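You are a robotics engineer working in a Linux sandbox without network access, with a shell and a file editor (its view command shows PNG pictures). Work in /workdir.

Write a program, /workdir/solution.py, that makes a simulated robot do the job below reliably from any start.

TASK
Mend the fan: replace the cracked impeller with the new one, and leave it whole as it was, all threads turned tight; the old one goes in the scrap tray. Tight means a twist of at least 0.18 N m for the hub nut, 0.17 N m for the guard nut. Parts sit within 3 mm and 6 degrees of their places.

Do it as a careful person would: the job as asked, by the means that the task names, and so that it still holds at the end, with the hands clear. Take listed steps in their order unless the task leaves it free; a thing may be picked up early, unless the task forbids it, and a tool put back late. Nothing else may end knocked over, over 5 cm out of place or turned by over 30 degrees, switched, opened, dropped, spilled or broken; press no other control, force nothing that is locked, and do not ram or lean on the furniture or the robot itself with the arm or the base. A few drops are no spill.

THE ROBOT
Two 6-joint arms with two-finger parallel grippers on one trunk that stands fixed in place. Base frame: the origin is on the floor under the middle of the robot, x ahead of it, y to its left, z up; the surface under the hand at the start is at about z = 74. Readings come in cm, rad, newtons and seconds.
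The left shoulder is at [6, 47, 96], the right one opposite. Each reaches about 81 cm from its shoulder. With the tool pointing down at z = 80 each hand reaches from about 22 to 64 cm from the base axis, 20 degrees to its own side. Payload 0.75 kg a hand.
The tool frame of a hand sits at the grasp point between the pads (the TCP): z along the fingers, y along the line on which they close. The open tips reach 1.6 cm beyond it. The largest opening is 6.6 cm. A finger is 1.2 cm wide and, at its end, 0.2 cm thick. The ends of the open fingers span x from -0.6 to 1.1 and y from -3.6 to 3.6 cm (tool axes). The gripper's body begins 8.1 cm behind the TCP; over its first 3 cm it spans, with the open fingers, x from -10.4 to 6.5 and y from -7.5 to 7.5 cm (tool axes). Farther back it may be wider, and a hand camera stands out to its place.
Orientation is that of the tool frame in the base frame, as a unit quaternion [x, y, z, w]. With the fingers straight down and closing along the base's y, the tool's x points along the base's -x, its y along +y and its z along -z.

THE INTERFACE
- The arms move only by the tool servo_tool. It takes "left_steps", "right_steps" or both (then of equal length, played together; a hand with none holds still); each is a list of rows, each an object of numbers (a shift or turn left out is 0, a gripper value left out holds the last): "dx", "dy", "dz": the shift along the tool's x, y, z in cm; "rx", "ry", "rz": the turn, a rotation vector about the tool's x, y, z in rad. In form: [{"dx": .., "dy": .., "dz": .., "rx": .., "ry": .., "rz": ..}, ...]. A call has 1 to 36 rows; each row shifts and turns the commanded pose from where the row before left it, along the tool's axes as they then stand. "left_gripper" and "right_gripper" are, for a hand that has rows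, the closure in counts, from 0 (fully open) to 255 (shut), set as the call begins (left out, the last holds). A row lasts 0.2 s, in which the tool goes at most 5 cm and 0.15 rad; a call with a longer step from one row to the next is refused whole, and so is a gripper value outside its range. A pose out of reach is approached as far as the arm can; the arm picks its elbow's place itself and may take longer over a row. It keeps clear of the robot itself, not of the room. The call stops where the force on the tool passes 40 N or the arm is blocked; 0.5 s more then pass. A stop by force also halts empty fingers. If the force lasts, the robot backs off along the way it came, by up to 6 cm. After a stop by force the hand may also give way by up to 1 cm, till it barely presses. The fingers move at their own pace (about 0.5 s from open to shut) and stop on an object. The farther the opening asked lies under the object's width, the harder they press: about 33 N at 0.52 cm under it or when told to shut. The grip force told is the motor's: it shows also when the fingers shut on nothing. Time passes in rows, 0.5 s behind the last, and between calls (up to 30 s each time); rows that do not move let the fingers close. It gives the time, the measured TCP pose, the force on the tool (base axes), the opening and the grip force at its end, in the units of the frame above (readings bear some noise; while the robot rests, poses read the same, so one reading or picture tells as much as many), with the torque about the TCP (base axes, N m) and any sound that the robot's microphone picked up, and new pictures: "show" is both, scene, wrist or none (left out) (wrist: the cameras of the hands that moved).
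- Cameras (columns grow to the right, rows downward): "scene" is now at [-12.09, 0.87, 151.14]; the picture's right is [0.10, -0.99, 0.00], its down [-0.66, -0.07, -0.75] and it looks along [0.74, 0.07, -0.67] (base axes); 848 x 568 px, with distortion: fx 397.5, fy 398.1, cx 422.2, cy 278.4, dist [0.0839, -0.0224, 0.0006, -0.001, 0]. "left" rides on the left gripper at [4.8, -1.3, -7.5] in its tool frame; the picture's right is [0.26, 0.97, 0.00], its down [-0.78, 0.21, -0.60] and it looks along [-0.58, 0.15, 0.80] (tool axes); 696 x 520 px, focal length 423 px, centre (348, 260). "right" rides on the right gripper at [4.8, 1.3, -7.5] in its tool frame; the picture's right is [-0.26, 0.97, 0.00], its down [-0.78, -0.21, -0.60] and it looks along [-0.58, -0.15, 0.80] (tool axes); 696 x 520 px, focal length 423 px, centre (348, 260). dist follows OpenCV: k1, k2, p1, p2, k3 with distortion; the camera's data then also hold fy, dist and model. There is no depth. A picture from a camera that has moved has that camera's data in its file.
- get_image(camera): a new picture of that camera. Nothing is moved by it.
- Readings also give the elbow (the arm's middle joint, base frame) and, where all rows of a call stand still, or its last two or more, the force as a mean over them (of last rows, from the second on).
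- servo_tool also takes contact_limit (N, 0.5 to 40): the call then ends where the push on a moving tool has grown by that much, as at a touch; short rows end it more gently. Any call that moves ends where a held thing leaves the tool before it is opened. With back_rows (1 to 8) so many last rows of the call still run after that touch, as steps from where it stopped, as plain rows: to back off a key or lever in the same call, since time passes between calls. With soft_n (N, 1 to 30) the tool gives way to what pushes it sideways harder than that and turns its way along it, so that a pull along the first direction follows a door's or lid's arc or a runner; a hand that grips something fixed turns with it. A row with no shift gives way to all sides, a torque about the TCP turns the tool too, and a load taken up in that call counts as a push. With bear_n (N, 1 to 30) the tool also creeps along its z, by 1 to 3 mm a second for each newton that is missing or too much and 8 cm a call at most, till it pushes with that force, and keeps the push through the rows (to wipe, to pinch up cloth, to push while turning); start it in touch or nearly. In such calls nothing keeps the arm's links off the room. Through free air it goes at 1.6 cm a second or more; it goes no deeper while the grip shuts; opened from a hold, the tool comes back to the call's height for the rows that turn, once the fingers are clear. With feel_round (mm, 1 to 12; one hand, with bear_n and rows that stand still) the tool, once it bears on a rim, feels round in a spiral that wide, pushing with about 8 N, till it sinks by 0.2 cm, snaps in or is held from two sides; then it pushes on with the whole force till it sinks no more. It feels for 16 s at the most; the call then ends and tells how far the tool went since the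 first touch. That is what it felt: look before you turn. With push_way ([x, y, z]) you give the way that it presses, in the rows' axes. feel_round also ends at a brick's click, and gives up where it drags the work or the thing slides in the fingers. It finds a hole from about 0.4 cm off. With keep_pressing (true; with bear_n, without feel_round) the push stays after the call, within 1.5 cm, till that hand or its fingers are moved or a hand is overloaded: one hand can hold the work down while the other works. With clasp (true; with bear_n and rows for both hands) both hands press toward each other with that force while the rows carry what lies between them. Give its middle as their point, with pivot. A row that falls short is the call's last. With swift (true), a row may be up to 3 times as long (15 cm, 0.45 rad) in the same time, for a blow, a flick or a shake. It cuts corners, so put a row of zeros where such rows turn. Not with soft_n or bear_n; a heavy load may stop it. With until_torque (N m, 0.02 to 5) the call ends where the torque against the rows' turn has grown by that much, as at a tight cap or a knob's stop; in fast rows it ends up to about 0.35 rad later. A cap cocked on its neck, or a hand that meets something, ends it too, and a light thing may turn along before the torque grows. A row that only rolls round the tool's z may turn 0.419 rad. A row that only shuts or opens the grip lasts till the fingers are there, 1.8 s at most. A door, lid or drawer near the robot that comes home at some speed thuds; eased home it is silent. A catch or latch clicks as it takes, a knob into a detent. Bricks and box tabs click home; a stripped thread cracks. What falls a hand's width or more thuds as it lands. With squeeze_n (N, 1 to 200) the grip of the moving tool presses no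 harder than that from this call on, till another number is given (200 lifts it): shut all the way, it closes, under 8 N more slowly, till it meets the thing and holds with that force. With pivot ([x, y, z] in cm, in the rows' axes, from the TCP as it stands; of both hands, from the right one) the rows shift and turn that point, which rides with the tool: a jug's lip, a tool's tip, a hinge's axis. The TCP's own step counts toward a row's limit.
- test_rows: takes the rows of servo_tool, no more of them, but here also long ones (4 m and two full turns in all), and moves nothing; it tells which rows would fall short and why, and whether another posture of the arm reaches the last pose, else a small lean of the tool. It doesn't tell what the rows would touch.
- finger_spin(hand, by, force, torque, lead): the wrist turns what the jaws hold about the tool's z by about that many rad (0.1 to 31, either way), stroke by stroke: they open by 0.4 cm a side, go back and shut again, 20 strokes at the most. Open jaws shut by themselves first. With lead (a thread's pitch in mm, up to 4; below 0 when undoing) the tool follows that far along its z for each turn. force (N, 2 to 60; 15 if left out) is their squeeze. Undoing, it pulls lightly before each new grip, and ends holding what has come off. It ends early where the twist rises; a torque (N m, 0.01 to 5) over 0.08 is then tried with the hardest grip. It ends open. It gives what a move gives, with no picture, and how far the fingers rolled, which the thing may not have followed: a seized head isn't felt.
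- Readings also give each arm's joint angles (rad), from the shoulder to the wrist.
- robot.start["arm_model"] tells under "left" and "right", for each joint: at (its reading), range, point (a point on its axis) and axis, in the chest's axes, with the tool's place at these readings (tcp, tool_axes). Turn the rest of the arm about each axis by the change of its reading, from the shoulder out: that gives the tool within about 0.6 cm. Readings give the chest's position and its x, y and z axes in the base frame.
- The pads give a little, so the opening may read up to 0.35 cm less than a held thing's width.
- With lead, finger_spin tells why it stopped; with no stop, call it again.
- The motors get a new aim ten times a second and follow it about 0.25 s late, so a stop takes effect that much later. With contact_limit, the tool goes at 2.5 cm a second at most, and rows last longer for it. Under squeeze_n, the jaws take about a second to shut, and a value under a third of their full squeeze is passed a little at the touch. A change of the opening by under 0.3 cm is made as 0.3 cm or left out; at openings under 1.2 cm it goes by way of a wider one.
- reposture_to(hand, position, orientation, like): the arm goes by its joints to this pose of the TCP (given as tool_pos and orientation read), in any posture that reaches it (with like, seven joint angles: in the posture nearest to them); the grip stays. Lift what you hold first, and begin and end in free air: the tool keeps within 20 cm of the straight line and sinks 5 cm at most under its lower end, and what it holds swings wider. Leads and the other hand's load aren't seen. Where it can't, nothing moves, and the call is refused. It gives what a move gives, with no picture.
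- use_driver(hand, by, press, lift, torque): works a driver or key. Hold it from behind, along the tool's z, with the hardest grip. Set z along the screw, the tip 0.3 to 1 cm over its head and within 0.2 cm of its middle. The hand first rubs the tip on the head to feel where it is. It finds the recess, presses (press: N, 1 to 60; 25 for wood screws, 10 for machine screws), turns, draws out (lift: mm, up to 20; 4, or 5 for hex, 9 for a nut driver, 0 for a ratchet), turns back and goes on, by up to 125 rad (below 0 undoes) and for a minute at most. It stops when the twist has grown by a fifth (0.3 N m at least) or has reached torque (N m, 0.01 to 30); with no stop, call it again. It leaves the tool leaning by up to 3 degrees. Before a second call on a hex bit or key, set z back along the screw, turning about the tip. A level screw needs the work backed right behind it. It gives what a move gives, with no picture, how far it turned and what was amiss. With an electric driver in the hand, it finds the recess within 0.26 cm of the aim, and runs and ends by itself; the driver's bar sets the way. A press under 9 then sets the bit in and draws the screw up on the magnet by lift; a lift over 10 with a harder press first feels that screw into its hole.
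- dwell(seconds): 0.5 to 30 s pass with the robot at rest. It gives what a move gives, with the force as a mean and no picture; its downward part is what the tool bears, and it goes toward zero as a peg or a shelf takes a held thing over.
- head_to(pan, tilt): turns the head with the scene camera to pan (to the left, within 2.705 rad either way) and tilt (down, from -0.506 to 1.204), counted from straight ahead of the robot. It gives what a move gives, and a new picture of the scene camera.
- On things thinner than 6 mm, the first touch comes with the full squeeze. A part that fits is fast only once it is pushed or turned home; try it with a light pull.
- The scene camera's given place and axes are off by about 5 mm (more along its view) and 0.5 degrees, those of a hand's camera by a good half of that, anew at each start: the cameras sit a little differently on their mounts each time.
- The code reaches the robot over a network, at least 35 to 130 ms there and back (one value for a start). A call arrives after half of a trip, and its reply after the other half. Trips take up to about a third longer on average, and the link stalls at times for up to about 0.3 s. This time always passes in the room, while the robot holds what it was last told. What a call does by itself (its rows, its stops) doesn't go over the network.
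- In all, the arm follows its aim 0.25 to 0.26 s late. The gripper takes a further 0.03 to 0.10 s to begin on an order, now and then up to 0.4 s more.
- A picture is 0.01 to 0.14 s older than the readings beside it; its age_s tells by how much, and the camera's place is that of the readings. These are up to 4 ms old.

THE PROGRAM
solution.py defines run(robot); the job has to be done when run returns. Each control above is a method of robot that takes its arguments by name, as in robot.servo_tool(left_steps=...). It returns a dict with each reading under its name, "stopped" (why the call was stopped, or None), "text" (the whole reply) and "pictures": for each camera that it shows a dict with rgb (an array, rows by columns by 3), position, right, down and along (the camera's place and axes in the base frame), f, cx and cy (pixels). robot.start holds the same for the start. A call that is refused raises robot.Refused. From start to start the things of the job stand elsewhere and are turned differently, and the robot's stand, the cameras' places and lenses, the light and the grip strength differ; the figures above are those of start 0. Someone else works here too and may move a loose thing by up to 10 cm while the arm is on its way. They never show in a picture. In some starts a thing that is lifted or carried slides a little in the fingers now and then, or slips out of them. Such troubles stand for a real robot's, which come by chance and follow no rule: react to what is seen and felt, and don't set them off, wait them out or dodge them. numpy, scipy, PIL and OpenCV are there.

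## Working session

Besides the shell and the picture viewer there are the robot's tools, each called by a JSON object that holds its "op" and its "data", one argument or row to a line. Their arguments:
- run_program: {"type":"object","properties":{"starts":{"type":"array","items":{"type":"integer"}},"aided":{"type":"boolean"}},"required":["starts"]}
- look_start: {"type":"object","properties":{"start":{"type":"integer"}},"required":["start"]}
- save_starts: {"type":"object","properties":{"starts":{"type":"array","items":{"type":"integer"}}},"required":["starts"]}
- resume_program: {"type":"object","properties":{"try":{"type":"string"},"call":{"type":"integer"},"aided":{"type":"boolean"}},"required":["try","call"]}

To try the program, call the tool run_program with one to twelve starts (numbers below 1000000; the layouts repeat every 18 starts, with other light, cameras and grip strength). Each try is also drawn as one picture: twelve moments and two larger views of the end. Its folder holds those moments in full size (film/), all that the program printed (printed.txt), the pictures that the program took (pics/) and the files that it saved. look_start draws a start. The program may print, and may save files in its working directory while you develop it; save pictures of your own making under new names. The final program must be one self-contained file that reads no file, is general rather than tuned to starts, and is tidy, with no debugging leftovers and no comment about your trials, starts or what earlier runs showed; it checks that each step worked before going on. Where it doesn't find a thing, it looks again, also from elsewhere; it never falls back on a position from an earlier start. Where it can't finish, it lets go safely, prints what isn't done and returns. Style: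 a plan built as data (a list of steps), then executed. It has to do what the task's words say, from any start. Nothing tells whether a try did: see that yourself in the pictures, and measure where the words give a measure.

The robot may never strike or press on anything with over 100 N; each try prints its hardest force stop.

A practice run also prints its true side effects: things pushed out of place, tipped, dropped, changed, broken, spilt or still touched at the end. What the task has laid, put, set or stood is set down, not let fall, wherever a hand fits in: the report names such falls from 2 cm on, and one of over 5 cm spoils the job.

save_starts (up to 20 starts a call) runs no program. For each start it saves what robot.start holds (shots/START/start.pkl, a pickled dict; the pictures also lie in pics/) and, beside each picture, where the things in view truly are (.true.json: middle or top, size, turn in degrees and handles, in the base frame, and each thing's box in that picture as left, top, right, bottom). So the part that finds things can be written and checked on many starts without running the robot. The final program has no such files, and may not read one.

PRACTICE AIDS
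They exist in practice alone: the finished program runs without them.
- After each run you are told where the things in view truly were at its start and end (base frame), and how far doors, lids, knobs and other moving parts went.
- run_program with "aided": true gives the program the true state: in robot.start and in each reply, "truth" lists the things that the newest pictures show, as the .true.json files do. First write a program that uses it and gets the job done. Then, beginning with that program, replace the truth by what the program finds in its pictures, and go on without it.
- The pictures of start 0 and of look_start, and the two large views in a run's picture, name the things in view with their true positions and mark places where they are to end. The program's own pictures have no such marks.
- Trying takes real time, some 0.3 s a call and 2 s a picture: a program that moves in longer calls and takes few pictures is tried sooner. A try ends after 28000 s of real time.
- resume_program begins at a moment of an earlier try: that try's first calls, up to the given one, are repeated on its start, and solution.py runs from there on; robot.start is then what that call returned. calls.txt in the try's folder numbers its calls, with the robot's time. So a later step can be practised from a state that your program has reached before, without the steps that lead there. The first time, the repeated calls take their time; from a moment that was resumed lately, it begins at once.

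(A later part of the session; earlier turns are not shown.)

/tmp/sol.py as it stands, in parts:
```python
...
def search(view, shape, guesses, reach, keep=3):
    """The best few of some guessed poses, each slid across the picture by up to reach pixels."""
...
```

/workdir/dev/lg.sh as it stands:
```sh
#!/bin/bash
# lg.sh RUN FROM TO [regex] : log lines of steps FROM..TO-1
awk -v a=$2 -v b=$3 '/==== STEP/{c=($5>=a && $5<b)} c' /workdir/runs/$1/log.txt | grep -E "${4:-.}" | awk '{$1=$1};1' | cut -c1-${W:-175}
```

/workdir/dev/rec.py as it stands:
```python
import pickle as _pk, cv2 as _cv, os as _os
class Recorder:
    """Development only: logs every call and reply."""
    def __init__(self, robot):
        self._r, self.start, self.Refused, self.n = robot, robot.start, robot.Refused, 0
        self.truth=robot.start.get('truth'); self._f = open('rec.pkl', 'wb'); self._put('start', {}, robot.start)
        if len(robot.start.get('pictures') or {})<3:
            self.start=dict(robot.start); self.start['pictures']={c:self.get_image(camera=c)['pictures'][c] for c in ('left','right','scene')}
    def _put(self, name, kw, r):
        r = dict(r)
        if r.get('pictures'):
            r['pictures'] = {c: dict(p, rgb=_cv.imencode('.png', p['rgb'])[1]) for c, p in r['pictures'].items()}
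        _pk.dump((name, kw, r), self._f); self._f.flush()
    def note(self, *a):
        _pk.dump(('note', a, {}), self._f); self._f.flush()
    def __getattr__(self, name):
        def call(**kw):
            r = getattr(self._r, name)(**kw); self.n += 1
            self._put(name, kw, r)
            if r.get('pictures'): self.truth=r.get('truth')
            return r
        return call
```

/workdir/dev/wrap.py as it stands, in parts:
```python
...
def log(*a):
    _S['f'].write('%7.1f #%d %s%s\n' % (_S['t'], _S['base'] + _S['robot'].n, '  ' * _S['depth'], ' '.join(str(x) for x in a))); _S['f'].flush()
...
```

View /workdir/v/a.png

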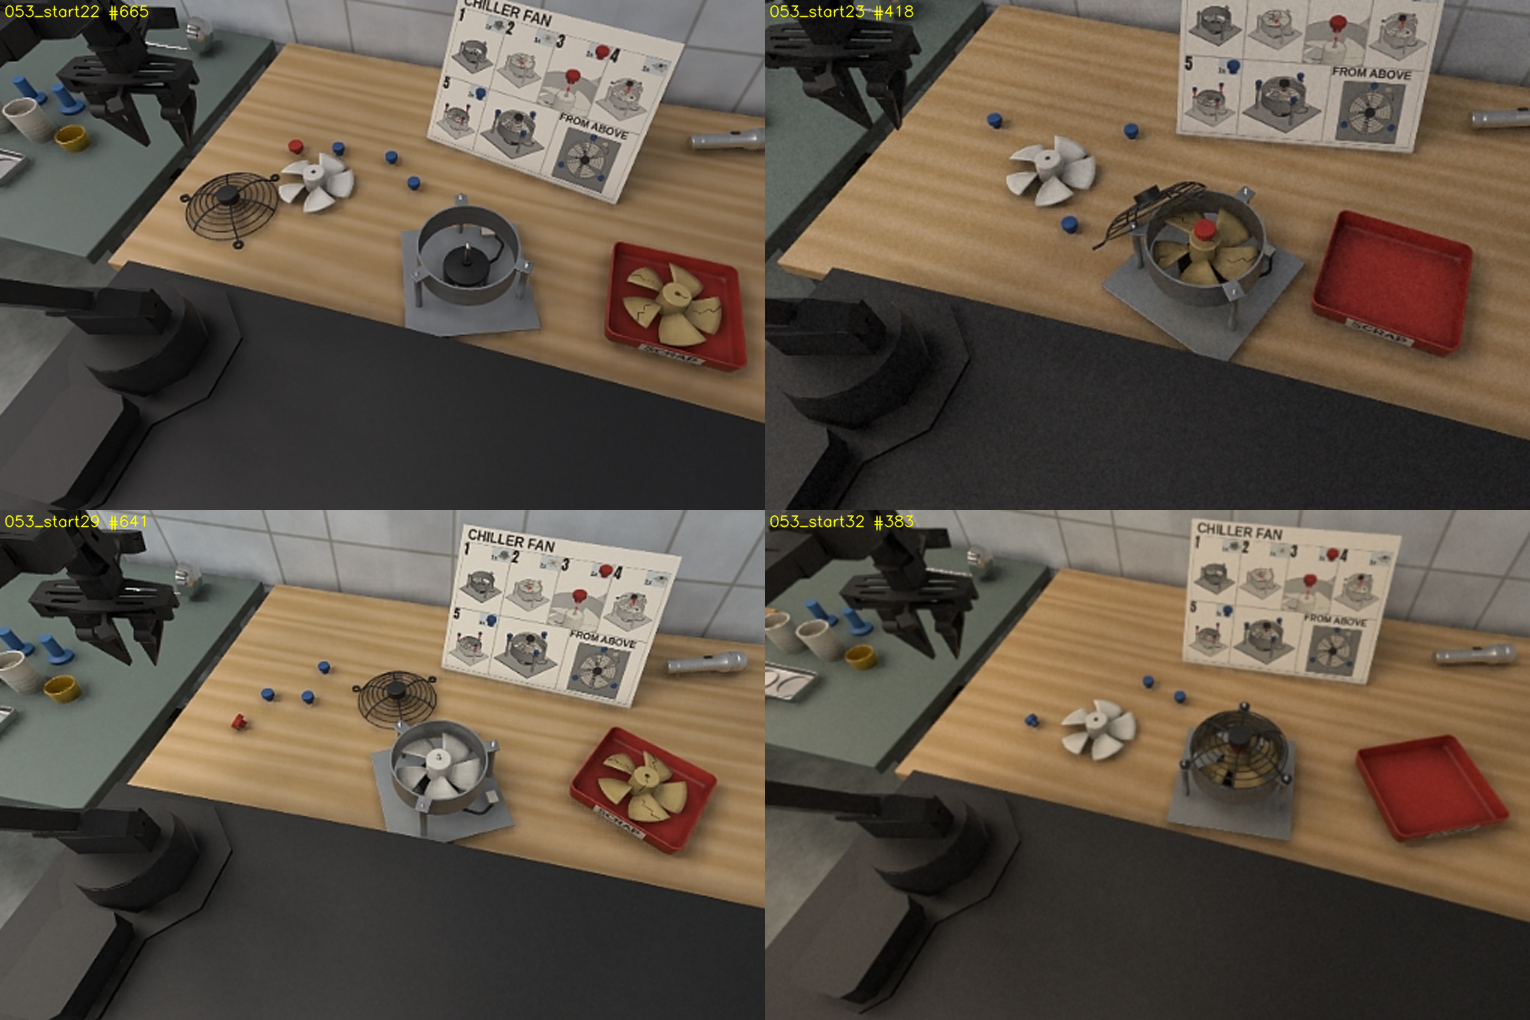

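```bash
cd /workdir && cat > dev/tl.py <<'E'
"""tightening log in short"""
import sys,re
for run in sys.argv[1:]:
    print('##',run);on=False;line='';last=''
    for l in open('/workdir/runs/%s/log.txt'%run):
        w=l.split()
        if '==== STEP' in l: on='tighten the guard' in l
        m=re.search(r'stroke\s+guard nut(\d) -5\.\d+ False\s+= tw (\S+) ang (\S+)',l)
        if not on: continue
        if len(w)<3: continue
        if w[2] in('push_guard','caught','===='): print(line,w[2],w[3] if w[2]!='====' else '');line=''
        if w[2]=='set_nut':
            if line: print(line)
            line='  n%s:'%w[4][-1]
        m=re.search(r'tw (\S+) ang (\S+) slack (\S+)',l)
        if m and (float(m[1])>0.125): line+=' %s:%d'%(m[3],round(100*float(m[1])))
        m=re.search(r'ang (\S+) slack (\S+) angerr (\S+)',l)
        if m: last='[sl %s true%%45 %d err %s]'%(m[2],(int(m[1])-int(m[3]))%45,m[3])
        if w[2]=='=' and len(l)-len(l.lstrip())>=0 and line and not line.endswith(']') and 'release' in prev2: line+=' '+last
        prev2=globals().get('prev','');prev=l
    print(line)
E
python3 dev/tl.py 053_start21 053_start22 053_start24 053_start25 053_start30 | cut -c1-200
```

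```text
## 053_start21
 ==== 
 push_guard 0
  n0: [sl 11 true%45 32 err -1] push_guard 1
  n1: [sl 12 true%45 32 err -0] push_guard 2
  n2: -2:15 -5:14 -9:19 -12:21 -15:29 -16:28 -19:38 [sl -19 true%45 1 err -0]
  n0: -0:15 -3:21 -6:27 -8:37 [sl -6 true%45 14 err 0]
  n1: 2:16 -1:29 -4:48 [sl -3 true%45 18 err -1] caught 1
  n1: 3:14 6:14 [sl 17 true%45 37 err -0] ==== 
  n0: -2:16 1:13 5:13 [sl 11 true%45 32 err -1]
  n2: -12:20 -9:17 -5:16 -2:13 [sl 13 true%45 33 err -0] push_guard 1
  n1: 5:13 1:14 -1:17 -5:19 -8:22 -12:27 -15:26 -18:35 [sl -19 true%45 1 err 0]
  n0: 3:15 -1:19 -4:30 -6:35 [sl -6 true%45 13 err 1]
  n2: -6:21 -9:38 [sl -9 true%45 10 err 1]
## 053_start22
 ==== 
 push_guard 0
  n0: [sl 12 true%45 33 err -1] push_guard 1
  n1: [sl 14 true%45 34 err -0] push_guard 2
  n2: -1:15 -5:14 -8:22 -11:26 -14:27 -18:33 [sl -17 true%45 4 err -1]
  n0: 0:15 -3:13 -7:29 -9:38 [sl -7 true%45 13 err 0]
  n1: 4:13 1:18 -3:34 [sl -2 true%45 19 err -1] caught 1
  n1: 1:17 [sl 19 true%45 38 err 0] ==== 
  n0: -3:14 -0:15 [sl 13 true%45 32 err 1]
  n2: -8:16 -5:20 -2:13 [sl 13 true%45 33 err -0] push_guard 1
  n1: -1:16 -4:19 -7:20 -11:27 -13:29 -17:32 -21:40 [sl -21 true%45 0 err -1]
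  n0: 0:19 -3:31 -6:29 -6:37 [sl -4 true%45 16 err -0]
  n2: 3:13 0:13 -3:14 -6:22 -10:47 [sl -10 true%45 10 err 0]
## 053_start24
 ==== 
 push_guard 0
  n0: [sl 14 true%45 34 err -0] push_guard 1
  n1: [sl 13 true%45 33 err 0] push_guard 2
  n2: 31:18 -1:18 -5:17 -8:22 -11:27 -13:44 [sl -11 true%45 8 err 1]
  n0: 3:14 -1:22 -3:36 [sl -2 true%45 18 err -0] caught 0
  n0: 2:16 [sl 16 true%45 36 err -0] ==== 
  n2: -8:19 -5:19 3:16 6:14 [sl 10 true%45 32 err -2] push_guard 0
  n0: 2:13 -5:20 -8:21 -12:29 -14:30 -16:35 [sl -16 true%45 4 err 0]
  n1: -3:21 -6:27 -7:45 [sl -6 true%45 13 err 1]
  n2: -2:18 -5:32 -7:58 [sl -7 true%45 14 err -1]
## 053_start25
 ==== 
 push_guard 0
  n0: [sl 13 true%45 33 err -0] push_guard 1
  n1: [sl 13 true%45 34 err -1] push_guard 2
  n2: 2:14 -1:14 -5:15 -9:20 -12:26 -13:31 -16:34 [sl -16 true%45 4 err -0]
  n0: 0:16 -3:16 -7:29 -8:30 -10:36 [sl -8 true%45 12 err 0]
  n1: 4:13 1:22 -2:32 -4:41 [sl -2 true%45 18 err 0] caught 1
  n1: 0:16 19:13 [sl 19 true%45 40 err -1] ==== 
  n0: -4:16 -1:18 6:13 [sl 13 true%45 33 err -0]
  n2: -8:19 -5:14 [sl 11 true%45 33 err -2] push_guard 1
  n1: -3:16 -6:20 -9:23 -12:31 -14:33 [sl -16 true%45 5 err -1]
  n0: 4:15 0:21 -3:28 -5:36 [sl -3 true%45 18 err -1] caught 0
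  n0: 0:14 17:13 [sl 16 true%45 37 err -1] ==== 
  n1: -7:19 -3:15 -0:16 [sl 13 true%45 33 err 0] push_guard 0
  n0: 1:20 -2:25 -5:36 [sl -4 true%45 16 err 0] caught 0
  n0: -1:15 3:14 [sl 16 true%45 36 err -0] ==== 
 push_guard 0
  n0: 4:13 1:16 -3:17 -6:23 -9:28 -12:29 -15:38 [sl -15 true%45 5 err -0]
  n2: ==== 
  n0: -9:26 [sl 13 true%45 34 err -1] push_guard 0
  n0: 0:16 -3:20 -6:25 -9:30 -12:33 [sl -12 true%45 7 err 1]
  n2: -1:15 -4:28 -7:52 [sl -6 true%45 13 err 1]
  n1: 0:17 -3:16 -6:27 -10:36 [sl -8 true%45 11 err 0]
## 053_start30
 ==== 
 push_guard 0
  n0: [sl 13 true%45 33 err -0] push_guard 1
  n1: [sl 13 true%45 33 err 0] push_guard 2
  n2: -2:14 -4:20 -8:25 -10:26 -12:32 -15:36 [sl -16 true%45 4 err -0]
  n0: 7:13 0:15 -3:19 -6:31 -9:41 [sl -7 true%45 13 err -0]
  n1: 3:14 -0:22 -3:27 -3:33 [sl -2 true%45 18 err 0] caught 1
  n1: 5:14 [sl 18 true%45 38 err 0] ==== 
  n0: -4:15 [sl 12 true%45 33 err -1]
  n2: -9:22 -5:18 [sl 13 true%45 33 err -0] push_guard 1
  n1: 2:13 -1:14 -4:17 -7:21 -10:33 [sl -11 true%45 10 err -1]
  n0: -1:22 -4:36 [sl -3 true%45 17 err 0] caught 0
  n0: 17:13 [sl 16 true%45 37 err -1] ==== 
  n1: -7:18 -4:17 6:13 [sl 13 true%45 33 err 0] push_guard 0
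  n0: 1:13 -2:17 -6:19 -9:25 -12:33 [sl -11 true%45 8 err 1]
  n2: -1:13 -4:27 -6:37 [sl -7 true%45 14 err -1]
  n1: 0:13 -3:18 -7:20 -10:26 -12:30 -12:41 [sl -10 true%45 10 err -0]
```

```bash
cd /workdir
for s in 20 26 22 31 27 25 24; do echo "-- $s"; grep -E '!! fit|!! (centre|sight_tray|scrap_imp)' runs/053_start$s/log.txt | awk '{$1=$1};1' | cut -c1-150 | head -7; done; for s in 20 26; do grep -E 'sight +L hub nut 30' runs/053_start$s/log.txt | awk '{$1=$1};1' | cut -c1-170; done;  dev/lg.sh 053_start31 17 18 'tap|lower|feel_for|STEP|sight|wiggle' | tail -n 12
```

```text
-- 20
925.2 #603 !! fit hub nut sup 0.06 n40 [33.73 61.51 73.96]@166
925.2 #603 !! centre Trouble("the hub nut doesn't show where it should be")
-- 26
745.1 #533 !! scrap_impeller Trouble("the cracked impeller doesn't get down into the tray")
861.5 #618 !! fit hub nut sup 0.00 n36 [42.57 69.59 73.58]@146
861.5 #618 !! centre Trouble("the hub nut doesn't show where it should be")
-- 22
882.5 #628 !! fit new impeller sup 0.11 n179 [42.47 37.2 73.79]@14
882.5 #628 !! centre Trouble("the new impeller doesn't show where it should be")
882.5 #628 !! fit_impeller Trouble("the new impeller doesn't show where it should be")
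937.3 #654 !! fit_impeller Trouble('the new impeller slipped out of the fingers')
-- 31
846.0 #574 !! fit new impeller sup 0.09 n178 [52.38 42.97 74.12]@26
846.0 #574 !! centre Trouble("the new impeller doesn't show where it should be")
846.0 #574 !! fit_impeller Trouble("the new impeller doesn't show where it should be")
877.6 #586 !! fit new impeller sup 0.12 n213 [36.71 11.65 74.21]@41
877.6 #586 !! fit_impeller Trouble("the new impeller doesn't show where it should be")
907.4 #597 !! fit new impeller sup 0.16 n208 [36.62 11.49 74.13]@39
907.4 #597 !! fit_impeller Trouble("the new impeller doesn't show where it should be")
-- 27
748.0 #507 !! sight_tray Trouble("the scrap tray doesn't show where it should be")
748.0 #507 !! scrap_impeller Trouble("the scrap tray doesn't show where it should be")
753.1 #510 !! sight_tray Trouble("the scrap tray doesn't show where it should be")
753.1 #510 !! scrap_impeller Trouble("the scrap tray doesn't show where it should be")
756.6 #513 !! sight_tray Trouble("the scrap tray doesn't show where it should be")
756.6 #513 !! scrap_impeller Trouble("the scrap tray doesn't show where it should be")
759.2 #515 !! sight_tray Trouble("the scrap tray doesn't show where it should be")
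-- 25
2316.4 #1454 !! fit fan sup 0.34 n176 [31.76 12.99 73.71]@-16
-- 24
785.1 #515 !! centre Trouble("the fingers don't get to the middle of the cracked impeller")
785.1 #515 !! scrap_impeller Trouble("the fingers don't get to the middle of the cracked impeller")
732.8 #481 sight L hub nut 30 = sup 0.97 n37 [36.35 61.86 73.89]@166 ang 2267 slack 2267 headerr -8 true [36.5, 62.2, 75.1] y84.0 t0 off [ 0.33 -0.61 5.34]
673.7 #489 sight L hub nut 30 = sup 0.92 n37 [42.44 69.27 73.65]@146 ang 2267 slack 2267 headerr -1 true [42.5, 69.7, 75.1] y57.0 t0 off [ 0.45 -0.62 4.98]
1240.5 #791 lower L 1.10 0.16 3 [-0. 0.02 -1. ] = True p [34.39 11.76 90.63] F [0.4 0.1 6. ] w 3.75
1243.9 #792 tap L [34.58 11.52 90.81]@139 = [-0.05 0.06 -0.17] p [34.53 11.58 90.64] F [-0.9 1.2 6.8] w 3.75
1247.3 #793 tap L [34.32 11.53 90.81]@139 = [-0.05 0.03 -0.21] p [34.27 11.56 90.6 ] F [1.4 0.6 6.3] w 3.75
1250.8 #794 tap L [34.66 11.69 90.81]@139 = [-0.11 -0.11 -0.14] p [34.55 11.58 90.67] F [0.9 0.3 1.6] w 3.75
1251.6 #795 lower L 1.10 0.16 3 [-0. 0.02 -1. ] = True p [34.56 11.57 90.62] F [ 1.6 0.2 10.2] w 3.75
1255.0 #796 tap L [34.65 11.71 90.81]@139 = [-0.07 0.04 -0.14] p [34.58 11.75 90.67] F [0.5 0.1 2.3] w 3.75
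1257.4 #799 lower L 1.10 0.16 3 [-0. 0.02 -1. ] = True p [34.51 11.8 90.16] F [ 0.9 -0.4 6.4] w 3.75
1260.8 #800 tap L [34.58 11.45 90.81]@139 = [ 0.05 0.01 -0.32] p [34.63 11.46 90.49] F [0.5 0.6 2.9] w 3.75
1266.3 #807 lower L 1.10 0.16 3 [-0. 0.02 -1. ] = True p [34.52 11.5 89.42] F [ 0. -1. 6.9] w 3.75
1267.9 #809 lower L 6 0.30 4 [-0. 0.02 -1. ] = True p [34.52 11.5 89.42] F [-1.3 2.1 13.4] w 3.75
1267.9 #810 sight_load L = sup 0.48 n247 held [-0.02 0.02 5.37]@178 tilt 0.9 w 3.75
1270.8 #813 sight L guard 30 = sup 0.54 n319 [34.5 11.59 84.01]@-39 true [35.2, 10.7, 86.3] y-122.0 t0 off [-0.88 -0.13 6.62]
```

```bash
cd /workdir && wc -l src/*.py && cat mk2.sh && cat src/p1_geometry.py
```

```text
   67 src/p1_geometry.py
  214 src/p2_vision.py
  166 src/p3_shapes.py
  267 src/p4_hand.py
  123 src/p5_survey.py
  255 src/p6_bench.py
  513 src/p7_job.py
 1605 total
#!/bin/bash
# mk2.sh [-r RUN/state.pkl] [-s STOP] [extra.py] : development build;  mk2.sh final : the real file
cd /workdir
real() { first=1; for f in src/p[1-9]*.py; do [ $first = 1 ] || printf '\n\n'; first=0; cat $f; done; }
if [ "$1" = final ]; then real > solution.py; else
R=None; S=None
while getopts r:s: o; do case $o in r) R="'$OPTARG'";; s) S=$OPTARG;; esac; done; shift $((OPTIND-1))
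{ cat dev/rec.py; real; echo "RESUME, STOP = $R, $S"; cat dev/wrap.py "$@"; } > solution.py; fi
python3 -c "import solution"
from collections import namedtuple
from itertools import combinations

import cv2
import numpy as np
from scipy import ndimage
from scipy.spatial.transform import Rotation

TABLE = 74.0
UP = np.array([0.0, 0.0, 1.0])
TURN = 2 * np.pi
THIRD = TURN / 3
PITCH = 0.1


# ---------------------------------------------------------------- geometry

def pose(p=(0, 0, 0), turn=(0, 0, 0)):
    """A 4 x 4 pose from a place and a rotation vector or matrix."""
    T = np.eye(4)
    turn = np.asarray(turn, float)
    T[:3, :3] = (Rotation.from_matrix(turn) if turn.ndim == 2 else Rotation.from_rotvec(turn)).as_matrix()
    T[:3, 3] = p
    return T


def spin(angle):
    return pose(turn=(0, 0, angle))


def lifted(T, dz):
    return pose((0, 0, dz)) @ T


def apply(T, points):
    return np.asarray(points, float) @ T[:3, :3].T + T[:3, 3]


def rotvec(R):
    return Rotation.from_matrix(R[:3, :3]).as_rotvec()


def difference(A, B):
    """Shift and turn, in the base's axes, that lead from pose B to pose A."""
    return np.r_[A[:3, 3] - B[:3, 3], rotvec(A[:3, :3] @ B[:3, :3].T)]


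def nudged(T, step):
    return pose(T[:3, 3] + step[:3], pose(turn=step[3:])[:3, :3] @ T[:3, :3])


def heading(T):
    return np.arctan2(T[1, 0], T[0, 0])


def wrap(angle, period=2 * np.pi):
    return (angle + period / 2) % period - period / 2


def length(v):
    return float(np.linalg.norm(v))


inverse = np.linalg.inv
DOWNWARD = pose(turn=(np.pi, 0, 0))      # a tool that points down, its x along the x of the thing
```

```bash
cd /workdir && cat src/p2_vision.py
```

```text
# ---------------------------------------------------------------- fitting outlines to pictures

# Points along an outline: place, tangent, outward direction, the radius of a wire (0 for an edge),
# what tells the inside from the outside, and a weight.
Outline = namedtuple("Outline", "points tangents outward radius kind weight")
ANY, BLUE, RED, WHITE, DARK = range(5)


def outline(points, tangents, outward=None, radius=0.0, kind=ANY, weight=1.0):
    ones = np.ones(len(points))
    outward = np.zeros(3) if outward is None else outward
    return Outline(points, tangents * ones[:, None], outward * ones[:, None], radius * ones,
                   (kind * ones).astype(int), weight * ones)


def joined(parts):
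    return Outline(*(np.concatenate(field) for field in zip(*parts)))


def only(edges, keep):
    return Outline(*(field[keep] for field in edges))


def placed(T, edges):
    R = T[:3, :3]
    return edges._replace(points=apply(T, edges.points), tangents=edges.tangents @ R.T, outward=edges.outward @ R.T)


def circle(r, z, count=40, **how):
    a = (np.arange(count) + 0.5) * 2 * np.pi / count
    out = np.c_[np.cos(a), np.sin(a), 0 * a]
    return outline(r * out + z * UP, np.cross(UP, out), out, **how)


def line(a, b, count, **how):
    a, b = np.array(a, float), np.array(b, float)
    return outline(a + (b - a) * ((np.arange(count) + 0.5) / count)[:, None], (b - a) / length(b - a), **how)


def drum(eye, r, bottom, top, count=40, **how):
    """The silhouette of an upright cylinder's two rims, seen from above."""
    rim = circle(r, top, count, **how)
    rim.points[rim.outward @ eye > r, 2] = bottom
    return rim


def behind(eye, points, r, bottom, top, centre=(0, 0)):
    """Which points an upright cylinder hides from the eye."""
    hidden = np.zeros(len(points), bool)
    for z in np.linspace(bottom, top, 7):
        along = (z - points[:, 2]) / (eye[2] - points[:, 2])
        crossing = points + (eye - points) * along[:, None]
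        hidden |= (along > 1e-3) & (np.linalg.norm(crossing[:, :2] - centre, axis=1) < r)
    return hidden


class View:
    """A pinhole picture with its camera's pose, and a mask of what is not to be looked at."""

    def __init__(self, picture, camera):
        self.camera, self.f, self.rgb = camera, picture["f"], picture["rgb"]
        self.centre = np.array([picture["cx"], picture["cy"]]) - 0.5
        tone = cv2.GaussianBlur(np.sqrt(self.rgb.astype(np.float32) + 4), (0, 0), 0.8)
        r, g, b = cv2.split(tone)
        total = r + g + b
        self.tone = tone
        self.insides = cv2.merge([30 * (b - r) / total, 45 * (r - g) / total, 0.5 * b + 15 * (b - r) / total, -total / 3])
        self.masked = np.zeros(tone.shape[:2], np.uint8)
        self.masked[:4] = self.masked[-4:] = self.masked[:, :4] = self.masked[:, -4:] = 1

    def local(self, points):
        return (points - self.camera[:3, 3]) @ self.camera[:3, :3]

    def project(self, points):
        d = self.local(points)
        return self.centre + self.f * d[..., :2] / np.maximum(d[..., 2:], 0.5)

    def on_plane(self, pixels, z):
        rays = np.c_[(np.atleast_2d(pixels) - self.centre) / self.f, np.ones(len(np.atleast_2d(pixels)))] @ self.camera[:3, :3].T
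        return self.camera[:3, 3] + rays * ((z - self.camera[2, 3]) / rays[:, 2:])

    def mask(self, pixels, margin=6):
        hull = cv2.convexHull(np.round(pixels).astype(np.int32))
        cv2.fillConvexPoly(self.masked, hull, 1)
        cv2.polylines(self.masked, [hull], True, 1, 2 * margin)

    def sees(self, points):
        x, y = np.clip(np.round(self.project(points)).astype(int), 0, np.array(self.masked.shape[::-1]) - 1).T
        return (self.masked[y, x] == 0) & (self.local(points)[:, 2] > 2)

    def trace(self, shape, T, clip=True):
        """The outline of a shape at pose T, with its pixels, their outward normals and the wires' half widths."""
        edges = placed(T, shape(apply(inverse(T), self.camera[:3, 3])))
        edges = only(edges, self.sees(edges.points) if clip else self.local(edges.points)[:, 2] > 2)
        pixels = self.project(edges.points)
        along = self.project(edges.points + 0.01 * edges.tangents) - pixels
        normals = along[:, ::-1] * [1, -1] / (np.linalg.norm(along, axis=1)[:, None] + 1e-9)
        normals[((self.project(edges.points + 0.01 * edges.outward) - pixels) * normals).sum(1) < 0] *= -1
        return edges, pixels, normals, edges.radius * self.f / self.local(edges.points)[:, 2]

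    def profiles(self, shape, T, reach):
        """How much the picture looks like the outline at each offset across it, from 0 to 1."""
        edges, pixels, normals, half = self.trace(shape, T)
        if not len(pixels):
            return edges, normals, np.zeros(3), np.zeros((0, 3))
        pad = 2 * int(half.max()) + 4
        steps = np.arange(-2 * reach - pad, 2 * reach + pad + 1) / 2
        beside = (normals[:, ::-1] * [1, -1])[:, None, None] * np.array([-1.5, 0, 1.5])[:, None]
        grid = (pixels[:, None, None] + normals[:, None, None] * steps[:, None, None] + beside).astype(np.float32)
        grid = grid.reshape(len(pixels), -1, 2)

        def slope(image):
            values = cv2.remap(image, grid, None, cv2.INTER_LINEAR, borderMode=cv2.BORDER_REPLICATE)
            return np.gradient(values.reshape(len(pixels), len(steps), 3, -1).mean(2), axis=1)

        rows, index = np.arange(len(pixels))[:, None], np.arange(pad, len(steps) - pad)
        inward, width = -slope(self.insides)[rows[:, 0], :, np.maximum(edges.kind - 1, 0)], np.round(2 * half).astype(int)[:, None]
        wire = np.sqrt(np.maximum(inward[rows, index + width], 0) * np.maximum(-inward[rows, index - width], 0))
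        strength = np.where(width > 0, wire, np.maximum(inward[rows, index], 0))
        strength = np.where(edges.kind[:, None] == ANY, np.linalg.norm(slope(self.tone)[rows, index], axis=2), strength)
        return edges, normals, steps[index], strength / (strength + 0.2)

    def match(self, shape, T, reach):
        """For each point of the outline: the offset to the picture's edge, its weight, and its slope by the pose."""
        edges, normals, steps, strength = self.profiles(shape, T, reach + 1)
        rows = np.arange(len(normals))
        best = (strength * np.exp(-0.25 * (steps / reach) ** 2))[:, 1:-1].argmax(1) + 1
        before, peak, after = (strength[rows, best + k] for k in (-1, 0, 1))
        offset = steps[best] + 0.25 * np.clip((before - after) / np.minimum(before - 2 * peak + after, -1e-9), -2, 2)
        d = self.local(edges.points)
        pull = np.c_[normals, -(normals * d[:, :2]).sum(1) / d[:, 2]] * (self.f / d[:, 2:]) @ self.camera[:3, :3].T
        return offset, np.clip(2.5 * peak - 0.4, 0, 1), edges.weight, np.c_[pull, np.cross(edges.points - T[:3, 3], pull)]


Fit = namedtuple("Fit", "pose support count")


def refine(sights, T, spread, reaches=(8, 6, 4, 3, 2, 2), prior=None):
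    """Pulls a pose onto the edges of (view, shape) pairs; spread is the doubt in its six parts (cm and rad, base axes)."""
    prior = T if prior is None else prior
    doubt = 1 / np.square(spread)
    for reach in reaches:
        offset, clear, weight, slope = (np.concatenate(x) for x in zip(*(v.match(s, T, reach) for v, s in sights)))
        step, known = np.zeros(6), difference(T, prior)
        for scale in (0.6 * reach, 0.4 * reach, 0.25 * reach, 0.25 * reach):
            w = clear * weight / (1 + ((offset - slope @ step) / scale) ** 2) / max(1, reach / 3)
            step = np.linalg.solve(slope.T @ (slope * w[:, None]) + np.diag(doubt), slope.T @ (w * offset) - doubt * known)
        T = nudged(T, step)
    agree = clear * (np.abs(offset - slope @ step) < 1.2)
    return Fit(T, float((agree * weight).sum() / (weight.sum() + 1e-9)), len(offset))


def search(view, shape, guesses, reach, keep=3):
    """The best few of some guessed poses, each slid across the picture by up to reach pixels."""
    blur = 1.5
    slopes = [np.concatenate([cv2.Sobel(cv2.GaussianBlur(image, (0, 0), blur), -1, *order) / 8
                              for image in (view.tone.mean(2, keepdims=True).repeat(2, 2), view.insides)], axis=2)[..., 1:]
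              for order in ((1, 0), (0, 1))]
    shifts = np.stack(np.meshgrid(*[np.arange(-reach, reach + 1, 3)] * 2), -1)
    limit = np.array(view.masked.shape[::-1]) - 1
    found = []
    for T in guesses:
        edges, pixels, normals, half = view.trace(shape, T, clip=False)
        near = np.all((pixels > -reach) & (pixels < limit + reach), axis=1)
        normals[(half > 0) & (np.arange(len(half)) % 2 > 0)] *= -1
        pixels = pixels + normals * np.where(half > 0, np.maximum(half, blur), 0)[:, None]
        edges, pixels, normals = only(edges, near), pixels[near], normals[near]
        x, y = np.moveaxis(np.clip(np.round(pixels).astype(int) + shifts[:, :, None], 0, limit), -1, 0)
        slope = slopes[0][y, x, edges.kind] * normals[:, 0] + slopes[1][y, x, edges.kind] * normals[:, 1]
        strength = np.where(edges.kind == ANY, np.abs(slope), np.maximum(-slope, 0))
        score = ((strength / (strength + 0.15) - 0.2) * (view.masked[y, x] == 0)) @ edges.weight
        peaks = np.argwhere(score == ndimage.maximum_filter(score, 5))
        for i, j in sorted(peaks, key=lambda ij: -score[tuple(ij)])[:keep]:
            middle = edges.points.mean(0) if len(pixels) else T[:3, 3]
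            there = view.on_plane(view.project(middle) + shifts[i, j], middle[2])[0]
            found.append((score[i, j], pose(there - middle) @ T))
    return [T for _, T in sorted(found, key=lambda f: -f[0])[:keep]]


def locate(view, shape, guess, spread, reach=30, turns=(0,), lifts=(0,)):
    """Finds a shape near a guessed pose: a coarse search, then the refinement that the edges bear out best."""
    guesses = [lifted(guess, dz) @ spin(a) for a in turns for dz in lifts]
    fits = [refine([(view, shape)], T, spread) for T in [guess] + search(view, shape, guesses, reach)]
    return max(fits, key=lambda fit: (fit.support - 0.2) * fit.count)


# ---------------------------------------------------------------- the hand's fingers and camera

FINGER_TIP = 1.755


def finger_edges(opening):
    """For each finger: the two corners of its tip, and the directions in which its edges run back."""
    for side in (-1, 1):
        y = side * (opening / 2 - 0.01)
        yield (np.array([0.727, y, FINGER_TIP]), np.array([-0.251, y, FINGER_TIP]), np.array([0, side * 0.213, 0]),
               np.array([0.207, side * 0.419, -1]), np.array([-0.343, side * 0.092, -1]))


def fingers(opening):
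    parts = []
    for front, back, thickness, outer, rear in finger_edges(opening):
        parts += [line(front, back, 16), line(back + 0.1 * rear, back + 2 * rear, 25),
                  line(front + thickness + 0.1 * outer, front + thickness + 2 * outer, 25)]
    return lambda eye: joined(parts)


def mask_fingers(view, tool, opening):
    for front, back, thickness, outer, rear in finger_edges(opening):
        tips = view.project(apply(tool, [front + thickness, back, front]))
        farther = view.project(apply(tool, [front + thickness + outer, back + rear]))
        view.mask(np.r_[tips, tips[:2] + 40 * (farther - tips[:2])])
```

```bash
cd /workdir && cat src/p3_shapes.py
```

```text
# ---------------------------------------------------------------- the parts, each upright on its own foot (cm)

class D:
    post_r = 9.9
    plate, plate_top = 10.95, 0.7
    nut_r, nut_neck, nut_head, nut_top, nut_seat, ridges = 1.22, 0.8, 1.05, 2.15, 10.6, 18
    ring_r = [3.0, 4.1, 5.2, 6.3, 7.4, 8.4]
    ring_z = [12.82, 12.82, 12.71, 12.375, 11.73, 10.64]
    wire, spoke = 0.14, 0.195
    knob_r, knob_foot, knob_top = 1.97, 12.48, 14.26
    rim_in, rim_out, rim_top = 8.112, 8.427, 10.14
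    lug_half, lug_end = 1.06, 10.77
    stud_r, stud_face, stud_top = 0.3, 0.205, 11.35
    hub_nut_r, hub_nut_neck, hub_nut_head, hub_nut_top, hub_seat = 1.474, 1.1, 1.08, 2.11, 9.91
    hub_r, hub_top, hub_foot, shaft_top = 2.15, 4.1, 5.8, 10.88
    hub_face, hub_side, bore = 1.953, 3.9, 0.437
    blade_r = [2.6, 5.0, 7.4, 7.37, 7.37, 7.37, 7.37, 6.4, 5.2]
    blade_a = [-0.177, -0.059, 0.0, -0.22, -0.44, -0.66, -0.889, -0.952, -1.022]
    blade_z = [2.07, 1.97, 1.89, 1.69, 1.32, 0.99, 0.65, 0.61, 0.54]
    eyelet_r, eyelet_top = 0.9, 10.56
    tray_x, tray_y, tray_floor, tray_belly, tray_top = 9.95, 9.2, 0.4, 1.3, 3.45


def post(k, z=0.0):
    return spin(k * THIRD) @ pose((D.post_r, 0, z))


def mounted(T, shape):
    back = inverse(T)
    return lambda eye: placed(T, shape(apply(back, eye)))


def together(*shapes):
    return lambda eye: joined([shape(eye) for shape in shapes])


def guard_nut(eye):
    return drum(eye, D.nut_r, D.nut_head, D.nut_top, 36, kind=BLUE, weight=2.0)


def hub_nut(eye):
    return drum(eye, D.hub_nut_r, D.hub_nut_head, D.hub_nut_top, 40, kind=RED, weight=2.0)


def hub(eye):
    face, side = circle(D.hub_face, D.hub_top, 36), circle(D.hub_r, D.hub_side, 36)
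    return joined([face, only(side, side.outward @ eye > 0), circle(D.bore, D.hub_top, 16, kind=DARK, weight=2.0)])


def blade_corners():
    return np.c_[D.blade_r * np.cos(D.blade_a), D.blade_r * np.sin(D.blade_a), D.blade_z]


def blades(eye):
    corners = blade_corners()
    blade = joined([line(a, b, 5) for a, b in zip(corners, corners[1:])])
    edges = joined([placed(spin(k * 2 * np.pi / 5), blade) for k in range(5)])
    return only(edges, ~behind(eye, edges.points, D.hub_r + 0.1, 0, D.hub_top))


impeller = together(hub, blades)


def lug(eye):
    """A lug and its stud, in the frame of their post."""
    root, end = D.rim_out + 0.15 - D.post_r, D.lug_end - D.post_r
    corners = [(x, side * D.lug_half, D.rim_top) for x, side in ((root, -1), (end, -1), (end, 1), (root, 1))]
    return joined([line(a, b, 10) for a, b in zip(corners, corners[1:])] + [circle(D.stud_face, D.stud_top, 12)])


def frame(eye):
    rim = [circle(D.rim_out, D.rim_top, 90), circle(D.rim_in, D.rim_top, 90)]
    return joined(rim + [placed(post(k), lug(eye)) for k in range(3)] + [plate(eye)])


def slab(eye, halves, foot, top, corner, kind):
    """The silhouette of a flat box without its corners, seen from above."""
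    sides = []
    for k in range(4):
        x, y = halves[k % 2], halves[1 - k % 2] - corner
        side = placed(spin(k * np.pi / 2), line((x, -y, top), (x, y, top), 36, outward=np.array([1, 0, 0]), kind=kind))
        if side.outward[0] @ eye > x:
            side.points[:, 2] = foot
        sides.append(side)
    return joined(sides)


def plate(eye):
    edges = slab(eye, (D.plate, D.plate), 0, D.plate_top, 0, BLUE)
    return only(edges, ~behind(eye, edges.points, 8.8, 5, 11.5))


def tray(eye):
    return slab(eye, (D.tray_x, D.tray_y), D.tray_belly, D.tray_top, 1.5, RED)


def guard(eye):
    """The guard, in the frame of the fan that it sits on."""
    parts = [circle(r, z, int(10 * r), radius=D.wire, kind=DARK) for r, z in zip(D.ring_r, D.ring_z)]
    bends = np.c_[D.ring_r, np.zeros(6), D.ring_z]
    spoke = joined([line(a + 0.25 * (b - a), a + 0.75 * (b - a), 3, radius=D.spoke, kind=DARK) for a, b in zip(bends, bends[1:])])
    wires = joined(parts + [placed(spin(k * np.pi / 3), spoke) for k in range(6)])
    wires = only(wires, ~behind(eye, wires.points, D.knob_r + 0.2, D.knob_foot, D.knob_top))
    return joined([wires, drum(eye, D.knob_r, D.knob_foot, D.knob_top, 40)])


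def eyelet(eye):
    rim = drum(eye, D.eyelet_r, D.rim_top, D.eyelet_top, 24, kind=DARK, weight=2.0)
    return only(rim, rim.outward[:, 0] > -0.9)


def stud(eye):
    """A stud that stands out of its eyelet, with what shows of the lug."""
    edges = lug(eye)
    edges = only(edges, ~behind(eye, edges.points, D.eyelet_r + 0.15, D.rim_top, D.eyelet_top))
    shoulder = circle(D.stud_r, D.stud_top - 0.1, 16, kind=WHITE, weight=2.0)
    across = np.cross(UP, eye) / length(eye[:2])
    sides = [line(D.stud_r * out + 10.8 * UP, D.stud_r * out + 11.2 * UP, 4, outward=out, kind=WHITE, weight=2.0)
             for out in (across, -across)]
    return joined([edges, only(shoulder, shoulder.outward @ eye < 0)] + sides)


GUARD_SEAT = pose((0, 0, D.rim_top))
loose_guard = mounted(inverse(GUARD_SEAT), together(guard, *(mounted(post(k), eyelet) for k in range(3))))


def knurl(view, T):
    """By how much a guard nut at pose T has to be turned for its ridges to meet those in the picture; None if they don't show."""
    def far_rim(eye):
        rim = circle(D.nut_r, D.nut_top - 0.05, 180, kind=BLUE)
        return only(rim, rim.outward @ eye < -0.15 * length(eye[:2]))

    offset, clear, _, _ = view.match(far_rim, T, 5)
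    if clear.sum() < 25:
        return None
    out = view.trace(far_rim, T)[0].outward @ T[:3, :3]
    around = np.arctan2(out[:, 1], out[:, 0])
    waves = np.array([wave(n * around) for n in (D.ridges, 1, 2) for wave in (np.cos, np.sin)] + [np.ones(len(out))]).T
    weight = clear
    for _ in range(3):
        parts = np.linalg.lstsq(waves * weight[:, None], offset * weight, rcond=None)[0]
        weight = clear / (1 + ((offset - waves @ parts) / 0.8) ** 2)
    return np.arctan2(parts[1], parts[0]) / D.ridges if length(parts[:2]) > 0.3 else None


# Groups of points whose convex hulls cover a part, to mask it out of a picture while it is held.

def rings(r, *heights):
    return np.concatenate([circle(r, z, 16).points for z in heights])


def guard_hulls():
    hulls = [rings(D.knob_r, D.knob_foot, D.knob_top)] + [apply(post(k), rings(D.eyelet_r, D.rim_top, D.eyelet_top)) for k in range(3)]
    bends = np.c_[[D.knob_r] + D.ring_r, np.zeros(7), D.ring_z[:1] + D.ring_z]
    wires = [circle(r, z, 30).points[np.arange(-1, 30)] for r, z in zip(D.ring_r, D.ring_z)]
    for wire in wires + [apply(spin(k * np.pi / 3), bends) for k in range(6)]:
        hulls += list(np.stack([wire[1:], wire[:-1]], 1))
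    return [hull - D.rim_top * UP for hull in hulls]


NUT_HULLS = [np.r_[rings(D.nut_r, D.nut_head, D.nut_top), rings(D.nut_neck, 0)]]
HUB_NUT_HULLS = [np.r_[rings(D.hub_nut_r, D.hub_nut_head, D.hub_nut_top), rings(D.hub_nut_neck, 0)]]
IMPELLER_HULLS = [rings(D.hub_r, 0, D.hub_top)] + [apply(spin(k * 2 * np.pi / 5), np.r_[blade_corners(), [[1.6, -1.5, 0.3], [2.1, -0.3, 2.1]]])
                                                   for k in range(5)]
PLATE_CORNERS = D.plate * np.array([[1, 1, 0], [-1, 1, 0], [-1, -1, 0], [1, -1, 0]])
FAN_HULLS = [PLATE_CORNERS, np.r_[rings(9.2, 0, 12), rings(3, D.knob_top)]] + [apply(post(k), rings(1.4, 0, 13)) for k in range(3)]
```

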